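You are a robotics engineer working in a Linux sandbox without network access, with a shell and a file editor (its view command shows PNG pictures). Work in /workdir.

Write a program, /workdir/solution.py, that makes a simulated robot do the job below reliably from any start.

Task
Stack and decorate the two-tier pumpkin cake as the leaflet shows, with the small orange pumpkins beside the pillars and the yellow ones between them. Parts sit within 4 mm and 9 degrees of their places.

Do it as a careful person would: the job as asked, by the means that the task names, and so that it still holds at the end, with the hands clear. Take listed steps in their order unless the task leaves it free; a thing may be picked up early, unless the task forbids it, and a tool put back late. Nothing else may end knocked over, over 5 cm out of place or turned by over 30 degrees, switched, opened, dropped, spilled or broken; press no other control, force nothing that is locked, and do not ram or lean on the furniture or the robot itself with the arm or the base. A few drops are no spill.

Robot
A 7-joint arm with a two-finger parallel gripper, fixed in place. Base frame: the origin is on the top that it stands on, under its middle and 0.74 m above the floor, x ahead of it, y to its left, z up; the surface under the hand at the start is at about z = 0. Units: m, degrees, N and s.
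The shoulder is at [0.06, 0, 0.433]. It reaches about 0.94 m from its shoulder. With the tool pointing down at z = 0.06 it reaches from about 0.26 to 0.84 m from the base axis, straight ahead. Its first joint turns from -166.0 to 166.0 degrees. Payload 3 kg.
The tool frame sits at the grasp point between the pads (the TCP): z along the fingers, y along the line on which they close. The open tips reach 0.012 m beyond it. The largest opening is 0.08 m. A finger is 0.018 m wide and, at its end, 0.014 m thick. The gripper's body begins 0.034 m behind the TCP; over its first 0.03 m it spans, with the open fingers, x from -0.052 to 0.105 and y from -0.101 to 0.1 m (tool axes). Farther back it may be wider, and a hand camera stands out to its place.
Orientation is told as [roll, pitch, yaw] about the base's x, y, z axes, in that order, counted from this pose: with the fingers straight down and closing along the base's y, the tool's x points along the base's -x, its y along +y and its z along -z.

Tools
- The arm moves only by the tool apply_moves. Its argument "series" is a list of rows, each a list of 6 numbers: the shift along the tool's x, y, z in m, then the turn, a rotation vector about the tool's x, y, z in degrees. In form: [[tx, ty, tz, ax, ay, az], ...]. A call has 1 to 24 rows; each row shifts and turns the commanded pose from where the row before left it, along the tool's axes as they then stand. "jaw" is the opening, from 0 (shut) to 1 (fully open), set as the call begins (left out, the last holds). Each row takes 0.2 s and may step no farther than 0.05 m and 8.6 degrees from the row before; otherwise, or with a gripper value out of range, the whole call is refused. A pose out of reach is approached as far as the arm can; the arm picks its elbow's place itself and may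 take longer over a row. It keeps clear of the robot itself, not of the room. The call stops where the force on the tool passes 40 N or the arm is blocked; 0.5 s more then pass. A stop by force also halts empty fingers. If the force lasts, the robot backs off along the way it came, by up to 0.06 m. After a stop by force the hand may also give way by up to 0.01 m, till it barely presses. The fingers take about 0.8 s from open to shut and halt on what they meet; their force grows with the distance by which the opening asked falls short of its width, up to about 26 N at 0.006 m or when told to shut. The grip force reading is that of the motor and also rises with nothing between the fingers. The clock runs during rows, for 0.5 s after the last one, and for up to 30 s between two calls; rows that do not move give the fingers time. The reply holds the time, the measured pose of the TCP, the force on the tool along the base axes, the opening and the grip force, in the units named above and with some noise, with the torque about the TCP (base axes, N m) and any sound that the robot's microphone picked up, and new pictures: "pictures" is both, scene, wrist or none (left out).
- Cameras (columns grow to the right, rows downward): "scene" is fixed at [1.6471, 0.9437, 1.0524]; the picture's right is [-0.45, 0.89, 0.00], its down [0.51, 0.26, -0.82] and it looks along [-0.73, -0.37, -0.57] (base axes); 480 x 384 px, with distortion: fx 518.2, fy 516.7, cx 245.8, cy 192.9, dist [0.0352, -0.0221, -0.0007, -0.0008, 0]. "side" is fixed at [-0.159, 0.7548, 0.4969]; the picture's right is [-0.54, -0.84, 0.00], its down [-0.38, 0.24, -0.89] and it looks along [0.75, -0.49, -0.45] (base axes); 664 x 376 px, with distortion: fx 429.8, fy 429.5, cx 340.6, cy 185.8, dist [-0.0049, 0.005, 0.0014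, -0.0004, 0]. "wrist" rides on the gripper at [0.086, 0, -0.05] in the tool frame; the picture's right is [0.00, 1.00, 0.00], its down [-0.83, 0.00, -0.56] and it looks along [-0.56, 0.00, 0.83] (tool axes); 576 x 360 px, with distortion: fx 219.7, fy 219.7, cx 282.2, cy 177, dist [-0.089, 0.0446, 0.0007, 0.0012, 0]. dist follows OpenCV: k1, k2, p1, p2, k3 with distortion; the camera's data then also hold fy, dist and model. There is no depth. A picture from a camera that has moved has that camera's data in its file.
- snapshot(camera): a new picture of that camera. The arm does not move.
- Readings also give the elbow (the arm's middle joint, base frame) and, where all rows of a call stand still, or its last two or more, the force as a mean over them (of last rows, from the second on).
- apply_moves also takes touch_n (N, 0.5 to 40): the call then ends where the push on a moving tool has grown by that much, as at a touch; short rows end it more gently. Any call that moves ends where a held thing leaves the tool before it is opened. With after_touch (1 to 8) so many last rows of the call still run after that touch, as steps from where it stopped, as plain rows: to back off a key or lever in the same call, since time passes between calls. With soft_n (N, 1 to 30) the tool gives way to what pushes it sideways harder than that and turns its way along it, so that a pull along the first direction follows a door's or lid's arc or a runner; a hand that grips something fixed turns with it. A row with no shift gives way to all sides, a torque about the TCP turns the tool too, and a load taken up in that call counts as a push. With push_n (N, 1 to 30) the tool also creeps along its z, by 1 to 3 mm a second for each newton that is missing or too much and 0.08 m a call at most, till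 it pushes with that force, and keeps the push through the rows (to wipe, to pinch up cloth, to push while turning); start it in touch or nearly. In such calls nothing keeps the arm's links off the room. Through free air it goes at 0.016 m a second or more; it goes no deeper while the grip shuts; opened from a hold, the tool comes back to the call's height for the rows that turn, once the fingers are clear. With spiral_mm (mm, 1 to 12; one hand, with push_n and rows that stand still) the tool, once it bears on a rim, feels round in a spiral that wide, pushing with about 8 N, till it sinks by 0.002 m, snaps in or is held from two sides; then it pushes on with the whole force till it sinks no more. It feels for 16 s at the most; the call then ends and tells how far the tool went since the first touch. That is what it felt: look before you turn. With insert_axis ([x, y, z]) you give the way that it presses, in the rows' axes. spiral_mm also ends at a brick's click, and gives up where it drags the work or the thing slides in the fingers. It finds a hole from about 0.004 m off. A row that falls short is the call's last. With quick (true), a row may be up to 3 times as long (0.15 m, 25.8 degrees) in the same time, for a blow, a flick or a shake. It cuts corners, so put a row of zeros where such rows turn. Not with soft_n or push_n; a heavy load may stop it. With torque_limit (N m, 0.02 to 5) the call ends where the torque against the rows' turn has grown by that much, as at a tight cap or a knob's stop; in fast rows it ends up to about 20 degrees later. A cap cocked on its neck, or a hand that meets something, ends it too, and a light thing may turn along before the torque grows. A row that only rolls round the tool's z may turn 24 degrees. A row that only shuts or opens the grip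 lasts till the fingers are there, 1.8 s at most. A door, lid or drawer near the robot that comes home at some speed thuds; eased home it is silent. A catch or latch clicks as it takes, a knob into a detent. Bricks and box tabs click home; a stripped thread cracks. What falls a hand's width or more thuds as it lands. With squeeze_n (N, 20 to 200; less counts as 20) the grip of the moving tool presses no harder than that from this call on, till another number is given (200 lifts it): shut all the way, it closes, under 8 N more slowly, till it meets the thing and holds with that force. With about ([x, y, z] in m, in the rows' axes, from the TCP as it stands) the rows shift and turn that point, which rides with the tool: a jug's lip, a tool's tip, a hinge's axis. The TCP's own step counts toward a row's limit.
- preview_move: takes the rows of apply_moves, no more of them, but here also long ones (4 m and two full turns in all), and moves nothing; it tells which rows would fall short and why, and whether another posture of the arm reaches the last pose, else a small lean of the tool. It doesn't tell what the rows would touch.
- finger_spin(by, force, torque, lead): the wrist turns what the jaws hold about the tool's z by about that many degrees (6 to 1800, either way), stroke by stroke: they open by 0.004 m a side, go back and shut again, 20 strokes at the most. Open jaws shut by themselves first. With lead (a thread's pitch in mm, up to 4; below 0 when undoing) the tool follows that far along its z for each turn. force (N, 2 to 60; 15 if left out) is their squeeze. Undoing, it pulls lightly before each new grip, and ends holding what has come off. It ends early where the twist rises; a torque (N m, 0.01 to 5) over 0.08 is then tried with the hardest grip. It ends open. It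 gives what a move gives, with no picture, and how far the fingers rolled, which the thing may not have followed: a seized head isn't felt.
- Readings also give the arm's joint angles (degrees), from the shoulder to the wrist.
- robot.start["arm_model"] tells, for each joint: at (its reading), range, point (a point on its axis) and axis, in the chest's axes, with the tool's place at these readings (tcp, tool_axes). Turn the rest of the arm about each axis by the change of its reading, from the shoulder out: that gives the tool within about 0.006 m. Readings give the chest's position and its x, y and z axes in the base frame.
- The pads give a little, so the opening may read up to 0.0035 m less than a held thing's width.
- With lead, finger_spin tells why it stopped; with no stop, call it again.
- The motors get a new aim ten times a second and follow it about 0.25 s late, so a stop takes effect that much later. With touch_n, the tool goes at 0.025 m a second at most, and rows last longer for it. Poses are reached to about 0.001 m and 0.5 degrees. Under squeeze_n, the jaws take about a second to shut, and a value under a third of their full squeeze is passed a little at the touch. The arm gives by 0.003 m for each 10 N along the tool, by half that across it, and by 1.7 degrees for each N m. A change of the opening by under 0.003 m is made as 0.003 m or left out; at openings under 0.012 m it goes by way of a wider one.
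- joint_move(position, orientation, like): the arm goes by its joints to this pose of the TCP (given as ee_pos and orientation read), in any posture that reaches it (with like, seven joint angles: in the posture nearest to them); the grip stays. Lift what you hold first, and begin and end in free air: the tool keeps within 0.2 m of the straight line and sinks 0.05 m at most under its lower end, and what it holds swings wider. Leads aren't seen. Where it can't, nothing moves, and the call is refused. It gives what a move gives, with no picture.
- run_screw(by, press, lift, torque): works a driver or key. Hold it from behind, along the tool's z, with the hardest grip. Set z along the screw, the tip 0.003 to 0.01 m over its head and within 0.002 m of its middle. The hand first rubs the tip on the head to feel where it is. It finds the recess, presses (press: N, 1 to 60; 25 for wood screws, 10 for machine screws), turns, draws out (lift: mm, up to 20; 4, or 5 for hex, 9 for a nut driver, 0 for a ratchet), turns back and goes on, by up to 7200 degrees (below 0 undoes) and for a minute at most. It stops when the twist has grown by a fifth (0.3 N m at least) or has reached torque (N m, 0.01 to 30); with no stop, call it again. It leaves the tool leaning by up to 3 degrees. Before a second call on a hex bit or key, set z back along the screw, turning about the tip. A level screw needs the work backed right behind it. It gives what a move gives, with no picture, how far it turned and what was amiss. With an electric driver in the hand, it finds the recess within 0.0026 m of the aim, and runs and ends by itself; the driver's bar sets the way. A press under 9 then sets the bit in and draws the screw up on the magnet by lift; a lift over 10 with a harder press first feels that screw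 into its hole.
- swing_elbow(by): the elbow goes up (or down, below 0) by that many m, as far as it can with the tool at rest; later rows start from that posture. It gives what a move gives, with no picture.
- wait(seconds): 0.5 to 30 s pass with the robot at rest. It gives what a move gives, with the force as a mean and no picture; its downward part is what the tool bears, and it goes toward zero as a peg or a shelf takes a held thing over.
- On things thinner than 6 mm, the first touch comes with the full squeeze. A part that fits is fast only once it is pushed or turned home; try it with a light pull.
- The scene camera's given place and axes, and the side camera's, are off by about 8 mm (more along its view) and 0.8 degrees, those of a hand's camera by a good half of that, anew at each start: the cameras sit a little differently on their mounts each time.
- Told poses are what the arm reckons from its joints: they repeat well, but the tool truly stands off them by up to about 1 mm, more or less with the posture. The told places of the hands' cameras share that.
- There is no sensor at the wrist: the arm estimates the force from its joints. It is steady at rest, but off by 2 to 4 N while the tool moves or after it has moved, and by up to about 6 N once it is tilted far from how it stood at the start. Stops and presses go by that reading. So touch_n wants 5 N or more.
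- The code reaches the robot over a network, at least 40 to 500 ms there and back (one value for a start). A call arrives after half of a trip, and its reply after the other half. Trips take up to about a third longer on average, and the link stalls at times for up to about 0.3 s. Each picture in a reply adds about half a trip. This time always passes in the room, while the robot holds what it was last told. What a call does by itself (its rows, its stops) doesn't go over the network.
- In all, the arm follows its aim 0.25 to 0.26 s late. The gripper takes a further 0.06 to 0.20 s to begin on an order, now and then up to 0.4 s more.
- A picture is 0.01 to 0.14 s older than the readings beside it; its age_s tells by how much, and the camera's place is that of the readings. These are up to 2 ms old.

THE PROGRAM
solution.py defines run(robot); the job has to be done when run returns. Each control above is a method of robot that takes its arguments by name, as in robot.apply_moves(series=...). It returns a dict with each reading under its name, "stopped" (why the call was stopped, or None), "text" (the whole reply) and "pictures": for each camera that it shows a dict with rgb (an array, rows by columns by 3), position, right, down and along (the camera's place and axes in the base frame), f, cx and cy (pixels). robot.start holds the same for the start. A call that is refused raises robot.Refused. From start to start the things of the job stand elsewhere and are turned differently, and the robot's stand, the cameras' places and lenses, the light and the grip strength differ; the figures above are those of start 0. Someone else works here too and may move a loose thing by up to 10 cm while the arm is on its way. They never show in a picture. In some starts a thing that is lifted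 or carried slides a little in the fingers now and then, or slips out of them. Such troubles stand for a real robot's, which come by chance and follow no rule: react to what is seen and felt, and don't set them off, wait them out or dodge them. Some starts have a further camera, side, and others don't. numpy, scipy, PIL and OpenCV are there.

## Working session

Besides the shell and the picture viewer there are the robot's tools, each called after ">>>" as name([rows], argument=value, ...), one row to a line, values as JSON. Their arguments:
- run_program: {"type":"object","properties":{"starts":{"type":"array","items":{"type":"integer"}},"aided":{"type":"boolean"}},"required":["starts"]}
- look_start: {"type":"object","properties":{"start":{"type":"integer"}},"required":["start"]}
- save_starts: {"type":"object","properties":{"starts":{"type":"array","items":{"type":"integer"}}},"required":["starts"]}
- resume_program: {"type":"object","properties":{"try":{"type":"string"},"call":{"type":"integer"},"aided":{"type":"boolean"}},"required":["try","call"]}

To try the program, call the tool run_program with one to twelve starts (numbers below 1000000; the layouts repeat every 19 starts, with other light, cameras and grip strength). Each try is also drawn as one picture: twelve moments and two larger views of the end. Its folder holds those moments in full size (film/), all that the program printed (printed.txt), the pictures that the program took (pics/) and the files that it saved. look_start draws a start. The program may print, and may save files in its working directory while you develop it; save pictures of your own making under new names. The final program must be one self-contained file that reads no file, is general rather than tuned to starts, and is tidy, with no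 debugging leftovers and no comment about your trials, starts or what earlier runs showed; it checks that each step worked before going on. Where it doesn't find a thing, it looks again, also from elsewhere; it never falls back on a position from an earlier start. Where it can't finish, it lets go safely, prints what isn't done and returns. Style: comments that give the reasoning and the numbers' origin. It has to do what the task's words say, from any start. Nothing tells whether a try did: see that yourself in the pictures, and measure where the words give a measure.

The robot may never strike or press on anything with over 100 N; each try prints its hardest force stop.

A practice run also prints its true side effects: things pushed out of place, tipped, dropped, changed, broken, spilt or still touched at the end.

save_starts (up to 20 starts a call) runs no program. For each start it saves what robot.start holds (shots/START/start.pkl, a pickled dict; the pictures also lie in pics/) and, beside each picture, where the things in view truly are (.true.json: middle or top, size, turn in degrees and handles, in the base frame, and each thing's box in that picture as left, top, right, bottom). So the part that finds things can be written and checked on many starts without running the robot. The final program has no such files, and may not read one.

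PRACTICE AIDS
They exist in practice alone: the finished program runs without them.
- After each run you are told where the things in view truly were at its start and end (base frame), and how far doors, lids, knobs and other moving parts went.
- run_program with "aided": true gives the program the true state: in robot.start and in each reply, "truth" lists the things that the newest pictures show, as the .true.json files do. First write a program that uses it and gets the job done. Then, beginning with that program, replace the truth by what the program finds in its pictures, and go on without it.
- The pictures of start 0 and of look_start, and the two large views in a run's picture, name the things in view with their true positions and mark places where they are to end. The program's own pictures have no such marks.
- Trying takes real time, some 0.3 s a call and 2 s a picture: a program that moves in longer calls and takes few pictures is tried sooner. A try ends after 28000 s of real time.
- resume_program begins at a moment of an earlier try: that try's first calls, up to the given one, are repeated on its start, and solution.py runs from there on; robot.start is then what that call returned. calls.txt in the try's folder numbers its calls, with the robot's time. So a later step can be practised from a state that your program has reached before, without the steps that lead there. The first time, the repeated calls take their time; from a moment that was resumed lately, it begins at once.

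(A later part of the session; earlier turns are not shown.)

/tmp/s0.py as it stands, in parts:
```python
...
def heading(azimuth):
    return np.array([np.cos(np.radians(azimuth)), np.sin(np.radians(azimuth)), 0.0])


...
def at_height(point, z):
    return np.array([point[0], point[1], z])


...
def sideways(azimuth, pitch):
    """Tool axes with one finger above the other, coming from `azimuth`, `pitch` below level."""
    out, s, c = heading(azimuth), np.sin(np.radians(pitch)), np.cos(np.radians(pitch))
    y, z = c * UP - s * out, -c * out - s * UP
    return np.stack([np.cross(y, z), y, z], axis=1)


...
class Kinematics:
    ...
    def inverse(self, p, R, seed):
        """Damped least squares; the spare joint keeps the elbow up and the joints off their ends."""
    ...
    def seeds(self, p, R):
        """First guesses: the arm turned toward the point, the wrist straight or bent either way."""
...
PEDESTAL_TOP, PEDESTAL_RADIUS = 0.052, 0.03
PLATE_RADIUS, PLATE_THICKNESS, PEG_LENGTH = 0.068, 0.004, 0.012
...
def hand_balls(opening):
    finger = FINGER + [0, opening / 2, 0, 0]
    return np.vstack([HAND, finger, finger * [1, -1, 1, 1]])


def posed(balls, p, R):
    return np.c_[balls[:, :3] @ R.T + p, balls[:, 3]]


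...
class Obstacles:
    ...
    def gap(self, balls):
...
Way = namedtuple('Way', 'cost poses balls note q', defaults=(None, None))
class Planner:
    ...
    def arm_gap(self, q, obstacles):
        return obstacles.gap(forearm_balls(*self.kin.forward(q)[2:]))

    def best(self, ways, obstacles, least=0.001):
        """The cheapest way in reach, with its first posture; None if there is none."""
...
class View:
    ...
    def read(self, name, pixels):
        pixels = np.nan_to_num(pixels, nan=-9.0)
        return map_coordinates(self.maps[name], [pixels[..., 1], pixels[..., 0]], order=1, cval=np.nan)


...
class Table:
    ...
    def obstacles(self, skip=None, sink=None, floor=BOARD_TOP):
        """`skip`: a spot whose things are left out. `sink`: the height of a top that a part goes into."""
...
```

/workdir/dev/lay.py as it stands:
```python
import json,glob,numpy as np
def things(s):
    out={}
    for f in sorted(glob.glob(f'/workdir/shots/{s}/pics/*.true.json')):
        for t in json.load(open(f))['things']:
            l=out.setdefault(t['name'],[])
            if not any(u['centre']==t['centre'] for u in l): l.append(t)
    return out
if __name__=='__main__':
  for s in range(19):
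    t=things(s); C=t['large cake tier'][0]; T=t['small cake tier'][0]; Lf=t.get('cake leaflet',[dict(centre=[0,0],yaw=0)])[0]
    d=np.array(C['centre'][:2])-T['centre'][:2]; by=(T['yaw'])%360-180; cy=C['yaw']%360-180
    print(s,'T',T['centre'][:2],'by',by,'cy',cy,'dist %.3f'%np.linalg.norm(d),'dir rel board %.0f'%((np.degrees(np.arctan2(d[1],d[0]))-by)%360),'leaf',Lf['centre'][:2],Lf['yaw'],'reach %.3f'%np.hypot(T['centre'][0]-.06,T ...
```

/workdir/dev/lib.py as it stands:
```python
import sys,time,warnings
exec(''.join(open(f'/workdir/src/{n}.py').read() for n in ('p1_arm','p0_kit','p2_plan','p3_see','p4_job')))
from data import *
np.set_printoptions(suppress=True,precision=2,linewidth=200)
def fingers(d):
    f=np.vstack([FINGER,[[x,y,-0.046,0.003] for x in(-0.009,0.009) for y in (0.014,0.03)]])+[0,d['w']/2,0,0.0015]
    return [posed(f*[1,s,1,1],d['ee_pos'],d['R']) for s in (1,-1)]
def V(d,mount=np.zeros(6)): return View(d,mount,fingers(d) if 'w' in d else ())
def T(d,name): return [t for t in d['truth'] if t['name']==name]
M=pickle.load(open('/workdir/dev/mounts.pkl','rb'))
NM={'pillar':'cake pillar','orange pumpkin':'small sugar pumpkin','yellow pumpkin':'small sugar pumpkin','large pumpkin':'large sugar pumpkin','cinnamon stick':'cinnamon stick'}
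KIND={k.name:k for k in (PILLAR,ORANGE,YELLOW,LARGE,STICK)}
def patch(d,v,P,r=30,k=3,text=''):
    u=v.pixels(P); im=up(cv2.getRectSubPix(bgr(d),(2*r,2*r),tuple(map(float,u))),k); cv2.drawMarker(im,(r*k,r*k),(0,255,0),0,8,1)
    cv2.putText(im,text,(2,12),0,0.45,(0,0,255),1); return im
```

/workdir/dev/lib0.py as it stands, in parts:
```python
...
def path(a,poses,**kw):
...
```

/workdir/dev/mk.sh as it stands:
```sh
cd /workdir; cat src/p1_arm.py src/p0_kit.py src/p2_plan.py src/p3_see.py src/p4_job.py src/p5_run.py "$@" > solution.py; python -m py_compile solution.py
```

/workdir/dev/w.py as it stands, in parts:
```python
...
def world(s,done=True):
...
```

```bash
cd /workdir; sed -n '/The small tier is wider/,/^Journey/p' dev/p4_pinch.py | head -n 70; for d in 113_start5 114_start5; do echo "== $d"; head -c 1300 runs/$d/printed.txt; echo; done
```

```text
# The small tier is wider than the jaws open and would dent, so it is pinched by its plate's rim,
# one finger below and one above. The hand is 0.2 m tall that way round and has to pitch down to
# reach the low plate; pitched, the upper finger would dig into the cake before the rim is far enough
# in. So the lower finger first tips the tier on its pedestal, and then the jaws close step by step.
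BITE = 0.013            # the rim's way in from the finger tips; the pads' second half begins at 10 mm
TIPPED = 15.5           # as far as is safe: the plate slides on its pedestal from about 18 degrees
CLOSING = (0.068, 0.056, 0.048, 0.042, 0.037, 0.032, 0.027, 0.022, 0.017, 0.012)
CARRIED = 7             # the least pitch at which the hand passes the large tier's side by 4 mm

# The tier in that grip, in the tool's axes: the middle of its underside and its axis, and the
# hand's azimuth from a peg.
HeldTier = namedtuple('HeldTier', 'middle axis offset')
WELL_HELD = HeldTier(np.array([0.0, -0.004, 0.012 - BITE + PLATE_RADIUS]), turned('x', 2) @ [0, 1, 0], 60.0)


def tier_balls(held):
    """The plate's rim, the circle of the pegs' tips and the cake."""
    forward = unit(np.cross([1, 0, 0], held.axis))
    rim = circle(1, 0, 24) @ [np.cross(held.axis, forward), forward, held.axis]
    return np.vstack([np.c_[held.middle + radius * rim + rise * held.axis, np.full(len(rim), ball)]
                      for radius, rise, ball in ((0.064, 0.002, 0.004), (0.042, -0.006, 0.006), (0.03, 0.034, 0.018))])


def rim_pose(middle, azimuth, tilt, opening, out=0.0, up=0.0):
    """The lower pad under the rim of the tier, which is tipped about the pedestal's far edge.

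    The hand is pitched like the plate, or by as much more as keeps it 1.5 mm over the board.
    """
    lever, angle = PEDESTAL_RADIUS + PLATE_RADIUS, np.radians(tilt)
    rim = (at_height(middle, PEDESTAL_TOP + lever * np.sin(angle) + up)
           + (lever * np.cos(angle) - PEDESTAL_RADIUS + out) * heading(azimuth))
    for pitch in np.arange(CARRIED if up > 0 else tilt, 45, 0.25):
        R = sideways(azimuth, pitch)
        p = rim + R @ [0, opening / 2, BITE - 0.012]
        if p[2] + R[2] @ HAND_CORNER[:3] - HAND_CORNER[3] > BOARD_TOP + 0.0015:
            break
    return p, R


def pinch_stages(middle, azimuth):
    """(pose, opening) for coming in under the rim, tipping, closing and lifting."""
    under = [(0, FULL_OPENING, 0.017, -0.003), (0, FULL_OPENING, 0, -0.002)]
    tipping = [(tilt, FULL_OPENING) for tilt in np.linspace(0, TIPPED, 5)]
    closing = [(TIPPED, opening) for opening in CLOSING]
    # The plate comes to lie along the shut fingers at 22 degrees, and leaves the pedestal there.
    lifting = [(TIPPED, 0.007), (22, PLATE_THICKNESS)] + [(22, PLATE_THICKNESS, 0, up) for up in (0.012, 0.03, 0.11)]
    return [[(rim_pose(middle, azimuth, *stage), stage[1]) for stage in stages]
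            for stages in (under, tipping, closing, lifting)]


def seat_pose(held, cake, pillar, rise=0.0):
    """The pose at which the peg farthest from the hand is `rise` over its seat in that pillar."""
    far = wrap(held.offset - 180, 120) + 180
    toward = np.array([np.sin(np.radians(far)), 0, -np.cos(np.radians(far))])
    peg = held.middle + PILLAR_RING * unit(toward - (toward @ held.axis) * held.axis)
    R = sideways(pillar + far, CARRIED)
    return at_height(cake.middle + PILLAR_RING * heading(pillar), PILLAR_TOP + rise) - R @ peg, R


def carry_poses(first, last, height):
    """Stops from one pose over to another, close enough for joint moves to keep the tier level."""
    start = azimuth_of(-first[1][:, 2])
    turn = wrap(azimuth_of(-last[1][:, 2]) - start)
    return [(at_height(first[0] + share * (last[0] - first[0]), height), sideways(start + share * turn, CARRIED))
            for share in np.linspace(0, 1, int(abs(turn) / 25) + 3)]


def tier_ways(middle, yaw, cake):
    """The whole journey, as the wrist must not flip on it; best from midway between two pegs.

== 113_start5
az 213.11923768079697 [ 13.   37.7  -0.  109.8 146.1  33.2 -70.3]
start  z 52.5 tilt -0.3/0 pitch 27.6 rim [ 0.7 10.  -1. ] [ 0.6 10.4 -2.9] roll -0.1 [ 1.1 -1.3 -0.1] 0.0798 0.2 -179.0
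under  z 52.7 tilt -0.3/0 pitch 26.5 rim [ 0.9  2.1 13.9] [ 0.6  2.3 12.1] roll 0.3 [ 1.2 -1.3  0.1] 0.0798 0.1 -179.0
tipped  z 58.0 tilt 16.0/16 pitch 15.2 rim [0.1 0.6 4.5] [-1.   0.6  3.8] roll -1.5 [ 1.7  0.3 -0.6] 0.0798 0.2 -180.0
w  z 52.5 tilt -0.4/0 pitch 15.2 rim [ -0.3 -22.8  -5.3] [ -1.1 -23.1  -6.2] roll 0.0 [ 1.3 -0.8  0.7] 0.0478 0.1 -178.0
w  z 52.6 tilt -0.2/0 pitch 23.0 rim [ -0.5 -19.6  -8.9] [ -1.2 -19.8  -9.9] roll 0.4 [1.9 0.4 0.4] 0.0268 0.0 -178.0
w  z 51.6 tilt 0.3/0 pitch 28.0 rim [ -1.1 -17.8 -11.4] [ -1.6 -17.3 -11.4] roll -0.5 [ 2.5  0.1 -0.5] 0.0117 0.0 -178.0
shut  z 51.8 tilt 0.0/0 pitch 29.8 rim [ -0.9 -20.6 -11.4] [ -1.3 -20.3 -11.7] roll -0.1 [ 1.2 -0.6  1. ] 0.0 16.6 -178.0
lift  z 51.8 tilt -0.0/0 pitch 23.5 rim [ -1.  -32.3 -10.9] [ -1.4 -32.  -11. ] roll -0.4 [ 1.4 -0.4 -0.5] 0.0 16.7 -178.0
lift  z 52.2 tilt -0.2/0 pitch 13.5 rim [ -0.4 -47.7  -7.2] [ -1.2 -47.7  -8. ] roll -0.1 [ 0.6  0.  -0.7] 0.0 16.3 -178.0
lift  z 52.7 tilt -0.5/0 pitch 7.1 rim [ -0.3 -67.7  -4.6] [ -1.2 -68.2  -5.7] roll 0.2 [ 0.3 -0.2 -0.8] 0.0 16.3 -178.0
lift  z 52.1 tilt -0.3/0 pi
== 114_start5
az 213.14448984880954 [ 13.   37.7  -0.  109.8 146.1  33.2 -70.3]
start  z 52.4 tilt -0.1/0 pitch 27.5 rim [-0.2 10.1 -0.9] [-0.3 10.4 -2.5] roll -0.0 [ 1.2 -0.5  1.6] 0.0798 0.1 -179.0
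under  z 52.5 tilt -0.1/0 pitch 26.5 rim [ 0.5  1.8 13.8] [ 0.3  2.2 12.1] roll -0.1 [ 0.6 -1.3 -1.5] 0.0798 0.0 -179.0
t0  z 52.4 tilt 0.1/0 pitch 24.9 rim [-0.  -0.2 12.9] [-0.1  0.2 11.2] roll 0.3 [ 2.3 -1.4 -0.7] 0.0798 0.7 -179.0
t2  z 53.2 tilt 1.6/2 pitch 21.6 rim [ 0.8  0.1 12. ] [ 0.3  0.5 10.3] roll -0.3 [ 0.9 -0.8 -0.8] 0.0798 0.0 -178.0
t4  z 54.2 tilt 3.3/4 pitch 18.2 rim [0.5 0.3 9.7] [-0.1  0.5  8.6] roll -0.0 [ 2.4 -1.5 -0.9] 0.0798 0.5 -178.0
t6  z 54.9 tilt 5.9/6 pitch 14.9 rim [0.2 0.7 7.6] [-0.   0.2  6.3] roll -0.3 [ 0.2  0.1 -0.3] 0.0798 0.1 -179.0
t8  z 55.1 tilt 8.2/8 pitch 11.4 rim [0.2 0.3 6. ] [-0.1  0.6  5.3] roll -0.8 [ 2.7 -0.6  0.1] 0.0798 0.0 -179.0
wait  z 55.2 tilt 8.1/8 pitch 11.4 rim [0.4 0.3 6.1] [-0.1  0.4  5.4] roll -0.7 [ 2.7 -0.4  0.1] 0.0798 0.0 -179.0
t10  z 56.3 tilt 10.5/10 pitch 10.1 rim [0.6 0.5 4.8] [-0.2  0.8  3.2] roll -0.3 [ 1.  -0.7 -0.4] 0.0798 0.8 -179.0
t11  z 56.1 tilt 11.3/11 pitch 11.0 rim [0.8 0.2 4. ] [0.4 0.8 2.6] roll -0.1 [ 0.7 -0.5 -0.7] 0.0798 0.2 -179.0
t12  z 56.7 tilt 12.5/13 pitch 11.8 rim [-0.2  0.6  3.7] [-1.4  0.7  2.9] roll -
```

```bash
cd /workdir; for d in 031_start0 037_start0 040_start0 041_start0; do echo "== $d"; grep -v "^jm\|^go \|^jaw" runs/$d/printed.txt | cut -c1-85 | head -n 14; tac runs/$d/solution.py | sed '/^def run(robot):/q' | tac | cut -c1-200 | head -n 16; done; tail -c 700 runs/117_start2/printed.txt
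```

```text
== 031_start0
in       shift  -0.8 side  0.6 z  52.0 tilt 0 yaw -175.0 tip r  39.3 w 0.0796 f 0.1 e
p0.048   shift  -3.6 side  1.0 z  57.1 tilt 6 yaw -175.0 tip r  48.2 w 0.0799 f 0.4 e
w0.048   shift  -5.7 side  1.3 z  63.6 tilt 14 yaw -175.0 tip r  48.6 w 0.0482 f 0.8 
p0.034   shift -10.7 side  2.5 z  59.5 tilt 12 yaw -176.0 tip r  53.5 w 0.0479 f 0.6 
w0.034   shift -12.5 side  2.3 z  61.7 tilt 15 yaw -176.0 tip r  54.3 w 0.0342 f 0.7 
p0.005   shift -15.7 side  2.8 z  59.5 tilt 12 yaw -176.0 tip r  55.9 w 0.0342 f 0.8 
w0.005   shift -23.6 side  4.2 z  62.3 tilt 20 yaw -176.0 tip r  61.6 w 0.005 f 1.1 e
lift30   shift -84.4 side 45.9 z  33.7 tilt 23 yaw 151.0 tip r 130.8 w 0.0043 f 0.1 e
level    shift -88.2 side 45.0 z  32.5 tilt 22 yaw 145.0 tip r 121.9 w 0.0043 f 0.0 e
later    shift -88.2 side 45.0 z  32.5 tilt 22 yaw 145.0 tip r 121.8 w 0.0043 f 0.1 e
def run(robot):
    a=begin(robot)
    T=np.array([0.757,0.209,0]); phi=131; sg=1; e=az(phi)
    C=preshift(a,T,150,0.022); sh=(C-T)@e
    def pose(al,th,w,d,slip=0,drop=0):
        R,u,n=side_tool(phi,th,sg); al=np.radians(al); L=0.098+sh-d-slip
        rim=C+(-0.03-sh+L*np.cos(al))*e+(0.052+L*np.sin(al)-drop)*Z
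        return rim+w/2*n+0.005*u,R
    d=0.003
    p,R=pose(0,28,0.08,d,drop=0.002); u=R[:,2]
    jm(a,p-0.022*u+0.12*Z,R,like=np.array([31,50,0,88,-86,56,-129.]))
    a.go(p-0.022*u+0.02*Z,R,step=0.02); a.go(p-0.022*u,R,step=0.004); a.go(p,R,step=0.004); trs(a,'in',C,e)
    for al,th,w,s in ((14,13.5,0.048,0.003),(15,17.5,0.034,0.0045),(20,23.5,0.005,0.007)):
        a.go(*pose(al,th,w,d,s),step=0.003,turn=2); trs(a,f'p{w}',C,e)
        jaw(a,w,1); trs(a,f'w{w}',C,e)
    p,R=a.cmd
== 037_start0
    th 28
in       shift   0.6 side  0.7 z  52.0 tilt 0 yaw -176.0 tip r  41.3 w 0.0796 f 0.1 e
    th 15
a5       shift  -2.5 side  1.1 z  56.1 tilt 5 yaw -176.0 tip r  52.4 w 0.0799 f 0.4 e
    th 14
a14      shift  -4.7 side  2.1 z  63.7 tilt 15 yaw -175.0 tip r  54.5 w 0.0799 f 1.2 
    th 14.0
w0.07    shift  -5.7 side  1.3 z  63.6 tilt 14 yaw -176.0 tip r  55.1 w 0.0702 f 1.0 
    th 14.0
w0.06    shift  -6.1 side  2.0 z  63.7 tilt 15 yaw -175.0 tip r  55.2 w 0.0605 f 0.0 
    th 14.0
w0.05    shift  -6.1 side  2.0 z  63.7 tilt 15 yaw -175.0 tip r  55.1 w 0.0504 f 0.5 
    th 15.5
w0.042   shift  -7.5 side  1.9 z  62.7 tilt 15 yaw -176.0 tip r  57.3 w 0.0418 f 0.6 
def run(robot):
    a=begin(robot)
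    T=np.array([0.757,0.209,0]); phi=131; sg=1; e=az(phi); g=0.0019
    C=preshift(a,T,150,0.022); sh=(C-T)@e
    def pose(al,w,o,th=None,drop=0,slip=0):
        al=np.radians(al); L=0.098+sh-slip
        rim=C+(-0.03-sh+L*np.cos(al))*e+(0.052+L*np.sin(al)-drop)*Z
        th=th or max(np.degrees(al),thmin(rim[2],w,o,0.0135)); print('    th',th)
        R,u,n=side_tool(phi,th,sg)
        return rim+w/2*n-(0.012-o)*u,R
    o=0.0165
    p,R=pose(0,0.08,o,28,drop=0.002); u=R[:,2]
    jm(a,p-0.022*u+0.12*Z,R,like=np.array([31,50,0,88,-86,56,-129.]))
    a.go(p-0.022*u+0.02*Z,R,step=0.02); a.go(p-0.022*u,R,step=0.004); a.go(p,R,step=0.004); trs(a,'in',C,e)
    a.go(*pose(5,0.08,o,15),step=0.003,turn=2); trs(a,'a5',C,e)
    a.go(*pose(14,0.08,o,14),step=0.003,turn=2); trs(a,'a14',C,e)
== 040_start0
in       shift   7.3 side 21.8 z  56.3 tilt 27 yaw 172.0 tip r  30.6 w 0.0799 f 0.1 e
a13      shift  23.6 side 49.8 z  39.0 tilt 31 yaw 145.0 tip r  27.7 w 0.0619 f 0.1 e
g        shift  23.6 side 49.8 z  39.0 tilt 31 yaw 145.0 tip r  27.6 w 0.0036 f 0.1 e
lift20   shift  23.6 side 49.8 z  39.0 tilt 31 yaw 145.0 tip r  32.7 w 0.0036 f 0.2 e
level    shift  23.6 side 49.8 z  39.0 tilt 31 yaw 145.0 tip r  13.4 w 0.0036 f 0.0 e
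later    shift  23.6 side 49.8 z  39.0 tilt 31 yaw 145.0 tip r  13.5 w 0.0036 f 0.1 e
def run(robot):
    a=begin(robot)
    T=np.array([0.757,0.209,0]); phi=131; sg=1; e=az(phi); g=0.004
    C=T+0.022*az(150); sh=(C-T)@e
    def pose(al,w,o,th=None,drop=0,slip=0):
        al=np.radians(al); L=0.098+sh-slip
        rim=C+(-0.03-sh+L*np.cos(al))*e+(0.052+L*np.sin(al)-drop)*Z
        R,u,n=side_tool(phi,th,sg)
        return rim+w/2*n-(0.012-o)*u,R
    o=0.022
    p,R=pose(0,0.08,o,28,drop=0.0); u=R[:,2]
    a.go(p-0.022*u+0.02*Z,R,step=0.02); a.go(p-0.022*u,R,step=0.004); a.go(p,R,step=0.004); trs(a,'in',C,e)
    a.go(*pose(13,0.062,o,14),step=0.007,turn=3.6,jaw=0.062/0.08); trs(a,'a13',C,e)
    jaw(a,g,1); trs(a,'g',C,e)
    p,R=a.cmd
    a.go(p+0.02*Z,R,step=0.005,turn=2); trs(a,'lift20',C,e)
== 041_start0
in       shift  -0.8 side  0.6 z  52.0 tilt 0 yaw -176.0 tip r  38.9 w 0.0796 f 0.1 e
a13      shift  -3.2 side  1.5 z  62.5 tilt 13 yaw -175.0 tip r  48.1 w 0.0619 f 0.0 
g        shift -15.7 side  1.9 z  78.5 tilt 22 yaw -174.0 tip r  56.3 w 0.0043 f 18.8
lift20   shift -15.4 side  1.9 z  79.7 tilt 23 yaw -174.0 tip r  55.9 w 0.0036 f 17.1
level    shift -20.3 side  2.5 z 212.4 tilt 11 yaw -176.0 tip r  56.0 w 0.0032 f 16.2
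later    shift -20.3 side  2.5 z 212.4 tilt 11 yaw -175.0 tip r  56.1 w 0.0032 f 16.0
def run(robot):
    a=begin(robot)
    T=np.array([0.757,0.209,0]); phi=131; sg=1; e=az(phi); g=0.004
    C=T+0.022*az(150); sh=(C-T)@e
    def pose(al,w,o,th=None,drop=0,slip=0):
        al=np.radians(al); L=0.098+sh-slip
        rim=C+(-0.03-sh+L*np.cos(al))*e+(0.052+L*np.sin(al)-drop)*Z
        R,u,n=side_tool(phi,th,sg)
        return rim+w/2*n-(0.012-o)*u,R
    o=0.022
    p,R=pose(0,0.08,o,28,drop=0.0); u=R[:,2]
    a.go(p-0.029*u+0.05*Z,R,step=0.02); a.go(p-0.029*u,R,step=0.008); a.go(p,R,step=0.004); trs(a,'in',C,e)
    a.go(*pose(13,0.062,o,14),step=0.007,turn=3.6,jaw=0.062/0.08); trs(a,'a13',C,e)
    jaw(a,g,1); trs(a,'g',C,e)
    p,R=a.cmd
    a.go(p+0.02*Z,R,step=0.005,turn=2); trs(a,'lift20',C,e)
-3.4 z 138.8 tilt 16.0/16 pitch 6.3 rim [-1.2  0.3  7.6] /7.6 Fz -0.8 2.0 19.6
b7 nofit s 0.7 z 126.0 tilt 2.0/2 pitch 5.9 rim [-1.3 -0.8  6.9] /6.9 Fz 3.6 2.4 18.9
 up nofit s -1.2 z 133.3 tilt 10.0/10 pitch 5.9 rim [-1.  -0.7  7.4] /7.4 Fz 0.2 2.0 18.2
 up2 nofit s -2.7 z 138.9 tilt 17.0/17 pitch 5.9 rim [-0.8  0.6  7.1] /7.1 Fz 1.3 2.0 18.2
b6 nofit s 0.7 z 126.0 tilt 2.0/2 pitch 5.6 rim [-0.9 -0.4  5.4] /5.4 Fz 2.8 2.0 18.6
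 up nofit s -1.2 z 133.3 tilt 10.0/10 pitch 5.9 rim [-0.9 -0.9  4.8] /4.8 Fz 0.7 2.0 18.7
 up2 nofit s -2.4 z 138.8 tilt 16.0/16 pitch 5.9 rim [-0.8 -0.3  4.7] /4.7 Fz 0.6 1.7 18.2
end nofit s 0.0 z 125.0 tilt 1.0/1 pitch 6.1 rim [-0.1  3.8  5. ] /5.0 Fz 4.8 16.3 0.0
```

```bash
cd /workdir; for d in 022_start0 035_start0 037_start0 038_start0 039_start0 042_start0; do echo "== $d"; grep -v "^jm\|^go \|^jaw" runs/$d/printed.txt | cut -c1-82 | tr -s ' ' | tail -n 13; done; tac runs/042_start0/solution.py | sed '/^def run(robot):/q' | tac | cut -c1-200 | head -n 22;  sed -n '/^def preshift/,/^def run/p' runs/037_start0/solution.py | head -n 24; grep -n HAND_CORNER runs/116_start5/solution.py | head -2
```

```text
== 022_start0
 TRUTH held [([0.771, 0.2, 0.079], -177.0, 14, [0.023, 0.134])] w 0.004 26.1 F [
 TRUTH open [([0.776, 0.198, 0.076], -177.0, 12, [0.025, 0.127])] w 0.0122 0.3 F
 TRUTH open [([0.776, 0.198, 0.076], -177.0, 12, [0.025, 0.127])] w 0.0122 0.2 F
== 035_start0
 th 29.0
a17 shift -11.2 side 1.1 z 57.7 tilt 15 yaw -177.0 tip r 57.2 w 0.005 f 12
 th 25.25
a21 shift -10.8 side 1.5 z 59.3 tilt 20 yaw -176.0 tip r 57.4 w 0.0036 f 7
 th 24
a24 shift -11.5 side 0.5 z 59.7 tilt 23 yaw -176.0 tip r 58.2 w 0.0029 f 5
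 th 21
a27 shift -11.5 side 0.9 z 61.3 tilt 27 yaw -175.0 tip r 57.3 w 0.004 f 7.
 th 18
a31 shift -11.9 side 0.8 z 62.4 tilt 33 yaw -173.0 tip r 55.9 w 0.0047 f 1
lift shift -8.7 side 0.4 z 79.7 tilt 39 yaw -171.0 tip r 47.7 w 0.0065 f 1
level shift -6.5 side 0.9 z 156.9 tilt 44 yaw -168.0 tip r 42.3 w 0.0065 f 1
level shift -4.9 side 0.5 z 156.2 tilt 45 yaw -168.0 tip r 40.7 w 0.0065 f 1
== 037_start0
 th 28.75
g shift -20.7 side 2.1 z 52.0 tilt 0 yaw -177.0 tip r 71.6 w 0.0025 f 0.
 th 23.5
a18 shift -20.7 side 2.1 z 52.0 tilt 0 yaw -177.0 tip r 73.9 w 0.0025 f 0.
 th 21
a21 shift -20.7 side 2.1 z 52.0 tilt 0 yaw -177.0 tip r 74.1 w 0.0025 f 0.
 th 18
a25 shift -20.7 side 2.1 z 52.0 tilt 0 yaw -177.0 tip r 72.2 w 0.0025 f 0.
 th 15
a30 shift -20.7 side 2.1 z 52.0 tilt 0 yaw -177.0 tip r 68.9 w 0.0025 f 0.
lift30 shift -20.7 side 2.1 z 52.0 tilt 0 yaw -177.0 tip r 67.3 w 0.0025 f 0.
level shift -20.7 side 2.1 z 52.0 tilt 0 yaw -177.0 tip r 54.3 w 0.0025 f 0.
later shift -20.7 side 2.1 z 52.0 tilt 0 yaw -177.0 tip r 54.3 w 0.0025 f 0.
== 038_start0
 th 24
down shift -1.1 side 0.0 z 65.1 tilt 26 yaw -175.0 tip r 57.5 w 0.0022 f 2
 th 24
open shift -16.3 side -0.4 z 52.2 tilt 8 yaw -176.0 tip r 77.5 w 0.0302 f 0.
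 th 32
set shift -16.3 side -0.4 z 52.2 tilt 8 yaw -176.0 tip r 63.5 w 0.0702 f 0.
away shift -16.3 side -0.4 z 52.2 tilt 8 yaw -176.0 tip r 131.1 w 0.0702 f 0.
== 039_start0
 th 30.5
a17 shift -18.2 side 0.8 z 54.6 tilt 14 yaw -176.0 tip r 58.2 w 0.0047 f 1
 th 27.0
a21 shift -19.1 side 0.7 z 56.0 tilt 18 yaw -176.0 tip r 59.9 w 0.0036 f 8
 th 24
a24 shift -19.0 side 1.1 z 55.5 tilt 22 yaw -175.0 tip r 61.1 w 0.0025 f 2
 th 21
a27 shift -18.7 side 1.1 z 55.7 tilt 23 yaw -175.0 tip r 60.6 w 0.0018 f 2
 th 18
a31 shift -22.8 side 0.9 z 66.8 tilt 24 yaw -175.0 tip r 59.4 w 0.0022 f 2
lift shift -26.5 side 0.4 z 94.8 tilt 16 yaw -176.0 tip r 59.2 w 0.0022 f 2
level shift -29.3 side 0.4 z 185.2 tilt 8 yaw -177.0 tip r 59.1 w 0.0025 f 26
level shift -29.6 side 0.8 z 182.4 tilt 11 yaw -177.0 tip r 59.3 w 0.0022 f 2
== 042_start0
g shift -14.6 side 0.6 z 55.2 tilt 8 yaw -177.0 tip r 51.2 w 0.0086 f 16
up shift -14.6 side 0.5 z 56.6 tilt 14 yaw -177.0 tip r 53.4 w 0.0076 f 1
x32 shift -32.9 side 1.0 z 52.0 tilt 18 yaw -177.0 tip r 54.4 w 0.0068 f 1
x11 shift -50.3 side 1.5 z 42.0 tilt 25 yaw -176.0 tip r 55.7 w 0.0061 f 9
open shift -50.0 side 0.2 z 42.3 tilt 27 yaw -175.0 tip r 55.1 w 0.0158 f 0
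back shift -50.0 side 0.2 z 42.3 tilt 27 yaw -175.0 tip r 62.7 w 0.0162 f 0
def run(robot):
    a=begin(robot)
    T=np.array([0.757,0.209,0]); phi=151; sg=1; e=az(phi); C=T; g=0.004
    def pose(x,z,th,w,o):
        R,u,n=side_tool(phi,th,sg)
        return T+x*e+z*Z+w/2*n-(0.012-o)*u,R
    jaw(a,g,2); trs(a,'g',C,e)
    o=0.0098
    a.go(*pose(0.052,0.0745,38,0.007,o),step=0.002,turn=1); trs(a,'up',C,e)
    a.go(*pose(0.032,0.0745,41,0.007,o),step=0.004,turn=1); trs(a,'x32',C,e)
    a.go(*pose(0.011,0.0735,44,0.007,o),step=0.004,turn=1); trs(a,'x11',C,e)
    jaw(a,0.016,1); trs(a,'open',C,e)
    a.go(*pose(0.011,0.0715,33,0.012,0.004),step=0.004,turn=2); a.r=robot.wait(seconds=3); trs(a,'back',C,e)
def preshift(a,T,yaw,S):
    g=az(yaw); R=tool(yaw,0); z=0.076*Z
    jaw(a,0.08); a.go(a.p+0.1*Z)
    jm(a,T-0.04*g+z+0.12*Z,R)
    a.go(T-0.04*g+z+0.04*Z,R,step=0.02); a.go(T-0.04*g+z,R,step=0.008)
    a.go(T+(S-0.0325)*g+z,R,step=0.003); a.go(T-0.035*g+z,R); a.go(T-0.035*g+z+0.12*Z,R)
    return T+S*g
def run(robot):
261:HAND_CORNER = np.array([0.0, -0.092, -0.046, 0.010])    # the lowest ball when the fingers lie one above the other
1004:        if p[2] + R[2] @ HAND_CORNER[:3] - HAND_CORNER[3] > BOARD_TOP + 0.0015:
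```

```bash
cd /workdir; cat > dev/pin.py <<'EOF'
def rim_pose(ped, az, over, tilt, w, bite, pitch=None, up=0.0):
    L=PEDESTAL_RADIUS+PLATE_RADIUS+over; a=np.radians(tilt)
    rim=at_height(ped,PEDESTAL_TOP+L*np.sin(a)+up)+(L*np.cos(a)-PEDESTAL_RADIUS)*heading(az)
    R=sideways(az,tilt if pitch is None else pitch)
    return rim+R@[0,w/2,bite-0.012],R
EOF
cat > dev/t3.py <<'EOF'
import sys,time; sys.path.insert(0,'/workdir/dev')
from w import *
exec(open('/workdir/dev/pin.py').read())
for s in range(19):
    w,pl=world(s); ob=w.obstacles(skip=w.board.middle,floor=-0.01); o=[]
    for rel in range(0,360,10):
        az=w.board.yaw+rel; T=w.board.middle; d=0.012
        P=[rim_pose(T,az,d,0,.08,-0.01,27,0.1),rim_pose(T,az,d,0,.08,-0.01,27),rim_pose(T,az,d,0,.08,0.015,27),rim_pose(T,az,d,17,.08,0.015),rim_pose(T,az,d,17,.004,0.015),rim_pose(T,az,d,17,.004,0.015,10,0.1)]
        way=pl.best([Way(0,P,[hand_balls(0.08)]*len(P))],ob,0.0005)
        o.append(('|' if rel%120==60 else '')+('.' if not way else str(min(9,int(way.cost*2)))))
    print('%2d'%s,''.join(o),'yaw %d'%(w.board.yaw%360),np.round(w.board.middle[:2],3),np.round(w.cake.middle[:2],3),flush=True)
EOF
sh dev/mk.sh; python dev/t3.py
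```

```text
 0 ......|......0.....|............|...... yaw 93 [0.76 0.21] [0.47 0.26]
 1 ....1.|.....00.....|............|...... yaw 50 [ 0.68 -0.42] [ 0.47 -0.18]
 2 ....1.|.......11...|000.........|...... yaw 85 [0.73 0.24] [0.47 0.26]
 3 ......|......1.....|............|...... yaw 95 [0.74 0.23] [0.47 0.26]
 4 ....12|.......0....|10..........|...... yaw 90 [0.76 0.25] [0.47 0.26]
 5 ....4.|......0.....|............|...... yaw 91 [0.78 0.21] [0.47 0.26]
 6 ....2.|......00....|.0..........|...... yaw 93 [0.75 0.23] [0.47 0.26]
 7 ......|.....01....2|0...........|...... yaw 101 [0.76 0.23] [0.47 0.26]
 8 ....1.|.......11...|..1.........|...... yaw 84 [0.73 0.23] [0.47 0.26]
 9 ....23|......00....|............|...... yaw 41 [ 0.66 -0.4 ] [ 0.47 -0.18]
10 ....11|........1...|............|...... yaw 78 [0.74 0.23] [0.47 0.26]
11 ......|.....00...00|............|...... yaw 101 [0.78 0.25] [0.47 0.26]
12 ....2.|......00....|............|...... yaw 89 [0.77 0.17] [0.47 0.2 ]
13 ....1.|............|..2.........|...... yaw 86 [0.72 0.24] [0.47 0.26]
14 ....4.|....00..00..|............|...... yaw 114 [0.82 0.24] [0.47 0.26]
15 ......|.....00..00.|............|...... yaw 104 [0.8  0.19] [0.47 0.2 ]
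16 ....2.|......00...0|0...........|...... yaw 95 [0.75 0.24] [0.47 0.26]
17 .....1|.....03.100.|............|...... yaw 105 [0.81 0.2 ] [0.47 0.2 ]
18 ....2.|......00....|............|...... yaw 91 [0.76 0.24] [0.47 0.26]
```

```bash
cd /workdir; for d in 044_start0 045_start0 046_start0 047_start0; do echo "== $d"; grep -v "^jm\|^go \|^jaw" runs/$d/printed.txt | cut -c1-84 | tr -s ' ' | tail -n 9; done;  grep -v "^jm\|^go \|^jaw" runs/037_start0/printed.txt | cut -c1-84 | tr -s ' ' | sed -n 15,24p
```

```text
== 044_start0
39 shift -54.5 side -0.0 z 42.3 tilt 27 yaw -176.0 tip r 51.7 w 0.0101 f 0.1
shut shift -55.0 side 0.8 z 42.3 tilt 27 yaw -176.0 tip r 52.1 w 0.0054 f 21.
29 shift -54.9 side 0.4 z 42.8 tilt 30 yaw -176.0 tip r 52.8 w 0.0029 f 14.
31 shift -56.0 side 1.2 z 46.5 tilt 28 yaw -176.0 tip r 51.9 w 0.0022 f 25.
lift shift -62.7 side 1.1 z 90.7 tilt 15 yaw -179.0 tip r 51.5 w 0.0022 f 25.
level shift -66.2 side -0.1 z 176.0 tilt 0 yaw -179.0 tip r 52.4 w 0.0022 f 25.7
10s shift -66.2 side -0.1 z 176.0 tilt 0 yaw -179.0 tip r 52.4 w 0.0022 f 25.8
== 045_start0
in shift -55.0 side 0.8 z 42.3 tilt 27 yaw -176.0 tip r 52.3 w 0.0104 f 0.1
STOP stopped in row 3: the force on the tool passed its limit at 40 N (the readings 
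39 shift -62.4 side 0.9 z 44.6 tilt 29 yaw -176.0 tip r 56.5 w 0.0104 f 0.1
lift shift -65.6 side 0.8 z 49.4 tilt 33 yaw -175.0 tip r 60.4 w 0.0104 f 0.0
level shift -87.1 side -13.0 z 27.8 tilt 24 yaw -169.0 tip r 70.3 w 0.0101 f 0.
10s shift -87.1 side -13.0 z 27.8 tilt 24 yaw -169.0 tip r 70.4 w 0.0101 f 0.
== 046_start0
clear 1.8
clear 4.3
clear 4.0
clear 4.6
42 shift -95.3 side -0.4 z 32.8 tilt 24 yaw -153.0 tip r 67.7 w 0.0101 f 0.1
lift shift -99.3 side -1.5 z 32.8 tilt 24 yaw -153.0 tip r 66.6 w 0.0101 f 0.2
level shift -100.1 side -1.9 z 32.8 tilt 24 yaw -153.0 tip r 58.3 w 0.0101 f 0.
10s shift -100.1 side -1.9 z 32.8 tilt 24 yaw -153.0 tip r 58.0 w 0.0101 f 0.
== 047_start0
39 shift -54.5 side -0.0 z 42.3 tilt 27 yaw -176.0 tip r 51.4 w 0.0101 f 0.1
shut shift -55.8 side 0.4 z 42.3 tilt 27 yaw -177.0 tip r 51.8 w 0.0054 f 12.
29 shift -56.1 side -0.1 z 42.6 tilt 29 yaw -176.0 tip r 52.8 w 0.004 f 4.9 
31 shift -57.3 side -0.2 z 46.2 tilt 32 yaw -176.0 tip r 52.1 w 0.0036 f 3.5
34 shift -65.4 side -0.0 z 56.0 tilt 25 yaw -177.0 tip r 54.4 w 0.005 f 4.3 
lift shift -60.9 side -0.4 z 79.8 tilt 35 yaw -174.0 tip r 51.1 w 0.0058 f 14.
level shift -68.5 side 0.4 z 163.3 tilt 20 yaw -178.0 tip r 50.1 w 0.0058 f 14.
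10s shift -69.0 side -0.1 z 163.4 tilt 21 yaw -178.0 tip r 50.7 w 0.0058 f 14.
 th 18.75
w0.034 shift -8.6 side 2.6 z 62.6 tilt 14 yaw -176.0 tip r 57.4 w 0.0338 f 0.5
 th 22.0
w0.026 shift -10.0 side 2.5 z 61.6 tilt 14 yaw -176.0 tip r 59.5 w 0.0259 f 0.3
 th 25.25
w0.018 shift -12.5 side 3.0 z 60.5 tilt 13 yaw -176.0 tip r 61.5 w 0.0184 f 0.1
 th 27.5
w0.011 shift -20.7 side 2.1 z 52.0 tilt 0 yaw -177.0 tip r 71.8 w 0.0112 f 0.0 
 th 28.75
g shift -20.7 side 2.1 z 52.0 tilt 0 yaw -177.0 tip r 71.6 w 0.0025 f 0.1 
```

```bash
cd /workdir; cat > dev/t4.py <<'EOF'
import sys,time; sys.path.insert(0,'/workdir/dev')
from w import *
exec(open('/workdir/dev/pin.py').read())
for s in map(int,sys.argv[1:]):
    w,pl=world(s); ob=w.obstacles(skip=w.board.middle,floor=-0.01); o=[]
    for rel in (25,30,35,40,45,50,55):
        az=w.board.yaw+rel; T=w.board.middle; d=0.022
        P=[rim_pose(T,az,d,0,.08,-0.005,27),rim_pose(T,az,d,17,.004,0.016)]
        g=min(ob.gap(posed(hand_balls(0.08),*p)) for p in P)
        qs=[pl.kin.inverse(*p,pl.kin.seeds(*p)[0]) for p in P]
        if any(q is None for q in qs): o.append('%3.0f  noik  '%(g*1e3)); continue
        o.append('%3.0f %3.0f m%2.0f'%(g*1e3,min(pl.arm_gap(q,ob) for q in qs)*1e3,min(map(pl.kin.margin,qs)))); qq=qs[1]
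    print('%2d'%s,'|'.join(o),'%d'%(w.board.yaw%360),np.round(qq),flush=True)
print(pl.kin.low,pl.kin.high)
EOF
python dev/t4.py $(seq 0 18)
```

```text
 0 -17  34 m20|-14  21 m26| -4  15 m30|  4  10 m34|-13   4 m36|-27   6 m39|-27  14 m41 93 [  34.   58.   -0.   96. -104.   64. -117.]
 1 -16  51 m25|-13  36 m29| -3  27 m33| 10  20 m36|  7  10 m38| -9   9 m40|-22  13 m42 50 [ -20.   57.   -0.   98. -115.   60. -114.]
 2 -16  noik  |-13  55 m15| -4  37 m23| 10  24 m28| 13  17 m32| -2  19 m35|-20  17 m38 85 [  39.   61.   -0.   89.  -91.   70. -121.]
 3 -16  34 m23|-13  21 m28| -3  16 m32| -5  20 m35|-24  15 m38|-27  10 m40|-28  14 m43 95 [  37.   56.   -0.   99. -104.   65. -115.]
 4 -16  noik  |-13  45 m12| -3  33 m21| 10  19 m26| 13  13 m30|  8  15 m34| -9   7 m37 90 [  37.   62.   -0.   87.  -96.   66. -122.]
 5 -18  36 m 8|-15  32 m20| -5  20 m25|  7  13 m30| 10   0 m33| -6  -3 m36|-19   3 m38 91 [  34.   61.   -0.   90. -101.   64. -120.]
 6 -17  44 m17|-14  28 m24| -4  17 m29|  9  15 m32| -5  17 m36|-23  12 m38|-29  14 m40 93 [  36.   59.   -0.   95. -101.   65. -118.]
 7 -17  22 m25|-15  14 m30| -5  16 m33| -9   9 m36|-25   8 m39|-28  13 m41|-27  18 m43 101 [  34.   56.   -0.   99. -112.   62. -114.]
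 8 -16  noik  |-13  54 m13| -3  39 m22| 10  25 m27| 13  17 m31|  1  18 m35|-18  18 m37 84 [  39.   62.   -0.   88.  -90.   70. -122.]
 9 -18  75 m20|-15  58 m26| -5  41 m30|  7  30 m34| 13  25 m37|  0  28 m39|-18  22 m42 41 [ -15.   57.   -0.   97. -102.   65. -116.]
10 -17  noik  |-15  noik  | -4  50 m 9|  8  40 m20| 13  25 m26| 13  17 m30|  5  17 m34 78 [  39.   65.   -0.   81.  -83.   74. -125.]
11 -18  33 m19|-16  20 m25| -6  14 m29|  7   6 m32|  1  -1 m35|-13   2 m38|-24  10 m40 101 [  34.   59.   -0.   93. -111.   60. -117.]
12 -18  56 m20|-16  43 m26| -6  30 m30|  7  24 m34| 12  14 m37| -5   7 m39|-21   9 m41 89 [  31.   58.   -0.   96. -103.   65. -117.]
13 -15  63 m11|-13  49 m21| -3  34 m26| 10  24 m31|  4  21 m34|-15  24 m37|-27  14 m40 86 [  40.   59.   -0.   93.  -91.   70. -119.]
14 -17   7 m27|-15  -5 m30| -5  -5 m33|  8   5 m36|  8  22 m38|  2  37 m39|-12  45 m32 114 [  27.   58.   -0.   94. -132.   52. -111.]
15 -17  35 m27|-15  25 m31| -5  10 m34|  8   2 m37|  4   5 m39| -7  13 m41|-14  26 m41 104 [  27.   56.   -0.   98. -123.   57. -112.]
16 -16  43 m18|-13  26 m24| -3  16 m29| 10  15 m33| -4  15 m36|-22  11 m38|-27  13 m40 95 [  36.   59.   -0.   94. -103.   64. -118.]
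17 -17  37 m25|-15  26 m29| -4  14 m32|  8   4 m35| 13   3 m37|  6  10 m39| -1  23 m41 105 [  27.   58.   -0.   95. -123.   56. -113.]
18 -16  noik  |-14  39 m18| -3  23 m25|  9  15 m29| 13  15 m33| -5  10 m36|-22   7 m38 91 [  37.   61.   -0.   90.  -98.   66. -120.]
[-164.  -99. -164.    6. -164.  -33. -209.] [164.  99. 164. 174. 164. 179. 119.]
```

View /workdir/start0/pics/000_scene.png

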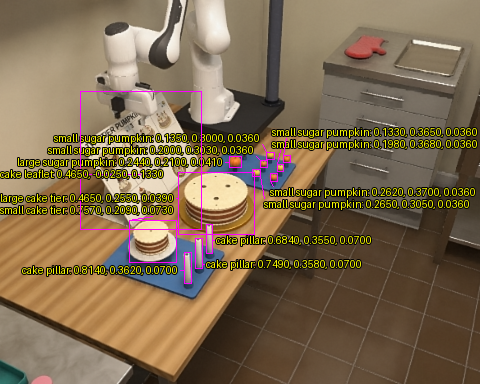

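```bash
cd /workdir; cat > dev/t4.py <<'EOF'
import sys,time; sys.path.insert(0,'/workdir/dev')
from w import *
exec(open('/workdir/dev/pin.py').read())
F=np.diag([-1.,-1,1])
for s in map(int,sys.argv[1:]):
    w,pl=world(s); ob=w.obstacles(skip=w.board.middle,floor=-0.02); o=[]
    for rel in (40,45,50,55,60,65):
        az=w.board.yaw+rel; T=w.board.middle; d=0.022
        P=[rim_pose(T,az,d,0,.08,-0.005,27),rim_pose(T,az,d,17,.004,0.016)]
        seeds=[pl.kin.seeds(*p)[0]+[0,0,0,0,0,0,180] for p in P]; P=[(p,R@F) for p,R in P]
        g=min(ob.gap(posed(hand_balls(0.08),*p)) for p in P)
        qs=[pl.kin.inverse(*p,sd) for p,sd in zip(P,seeds)]
        if any(q is None for q in qs): o.append('%3.0f  noik  '%(g*1e3)); continue
        o.append('%3.0f %3.0f m%2.0f'%(g*1e3,min(pl.arm_gap(q,ob) for q in qs)*1e3,min(map(pl.kin.margin,qs)))); qq=qs[1]
    print('%2d'%s,'|'.join(o),'%d'%(w.board.yaw%360),np.round(qq),flush=True)
EOF
python dev/t4.py $(seq 0 18)
```

```text
 0   9  10 m34| 16   4 m36| 13   6 m39| -3  14 m41|-15  16 m43|-25  14 m45 93 [  32.   54.   -0.  103. -118.   61.   69.]
 1  10  20 m36| 23  10 m38| 23   9 m41| 14  14 m42| -1  23 m42|-12  24 m34 50 [ -22.   54.   -0.  104. -130.   57.   73.]
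 2   8  24 m28|  0  17 m32|  6  19 m35|  7  17 m38|  6  10 m40|-12  12 m42 85 [  37.   57.   -0.   99. -103.   65.   65.]
 3   8  20 m35|  9  15 m38|  3  10 m40|-14  14 m43|-30  13 m44|-35  10 m46 95 [  34.   53.   -0.  106. -118.   62.   71.]
 4  10  19 m26| 20  14 m30| 18  15 m34| 17   7 m37| 17   7 m39|  3  13 m41 90 [  35.   58.   -0.   96. -110.   62.   64.]
 5   7  13 m30| 21   0 m33| 23  -3 m36| 16   3 m39|  1  14 m41| -9  16 m42 91 [  31.   57.   -0.   98. -115.   60.   66.]
 6   9  15 m32| 13  17 m36| 13  12 m38|  4  14 m40|-12  19 m42|-26  13 m44 93 [  34.   55.   -0.  102. -115.   61.   68.]
 7   8   9 m36| 16   8 m39|  2  13 m41|-13  18 m43|-25  14 m44|-32  13 m37 101 [  31.   53.   -0.  105. -127.   59.   72.]
 8  10  25 m27|  2  17 m31|  7  18 m35|  7  18 m37|  8  11 m40| -9  12 m42 84 [  37.   57.   -0.   98. -102.   65.   64.]
 9   7  30 m34| 13  25 m37| 11  28 m39| 11  22 m42|  9  21 m44| -8  26 m45 41 [ -18.   54.   -0.  104. -116.   62.   70.]
10   8  40 m20| 16  25 m26|  9  17 m30| 10  17 m34|  9  20 m37| 10  12 m39 78 [ 38.  60.  -0.  92. -95.  68.  60.]
11   7   6 m32| 21  -1 m35| 23   1 m38|  8  10 m40| -6  20 m42|-13  22 m38 101 [  31.   56.   -0.   99. -126.   57.   70.]
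12   7  24 m34| 20  14 m37| 19   7 m39| 19   9 m41|  3  16 m43|-10  22 m45 89 [  28.   54.   -0.  104. -118.   61.   69.]
13  -7  24 m31| -8  21 m34| -3  24 m37|  4  14 m40| -8  10 m42|-26  14 m44 86 [  38.   55.   -0.  102. -104.   66.   67.]
14   8   5 m35| 12  22 m37|  2  37 m39|-12  45 m32|-15  49 m24| -5  47 m16 114 [  25.   57.   -2.   97. -148.   49.   77.]
15   8   2 m37| 21   5 m39| 16  13 m41|  1  26 m41| -7  34 m34|-21  34 m26 104 [  24.   54.   -1.  103. -138.   55.   75.]
16  10  15 m33| 14  15 m36| 14  11 m38|  6  13 m40|-10  20 m42|-24  14 m44 95 [  34.   55.   -0.  102. -118.   61.   69.]
17   8   4 m35| 22   3 m37| 23  10 m39| 10  23 m41| -2  40 m33|-12  41 m26 105 [  24.   55.   -1.  100. -138.   53.   74.]
18   9  15 m29| 17  15 m33| 16  10 m36| 16   7 m38|  5  11 m41| -9  19 m42 91 [  34.   57.   -0.   98. -112.   61.   66.]
```

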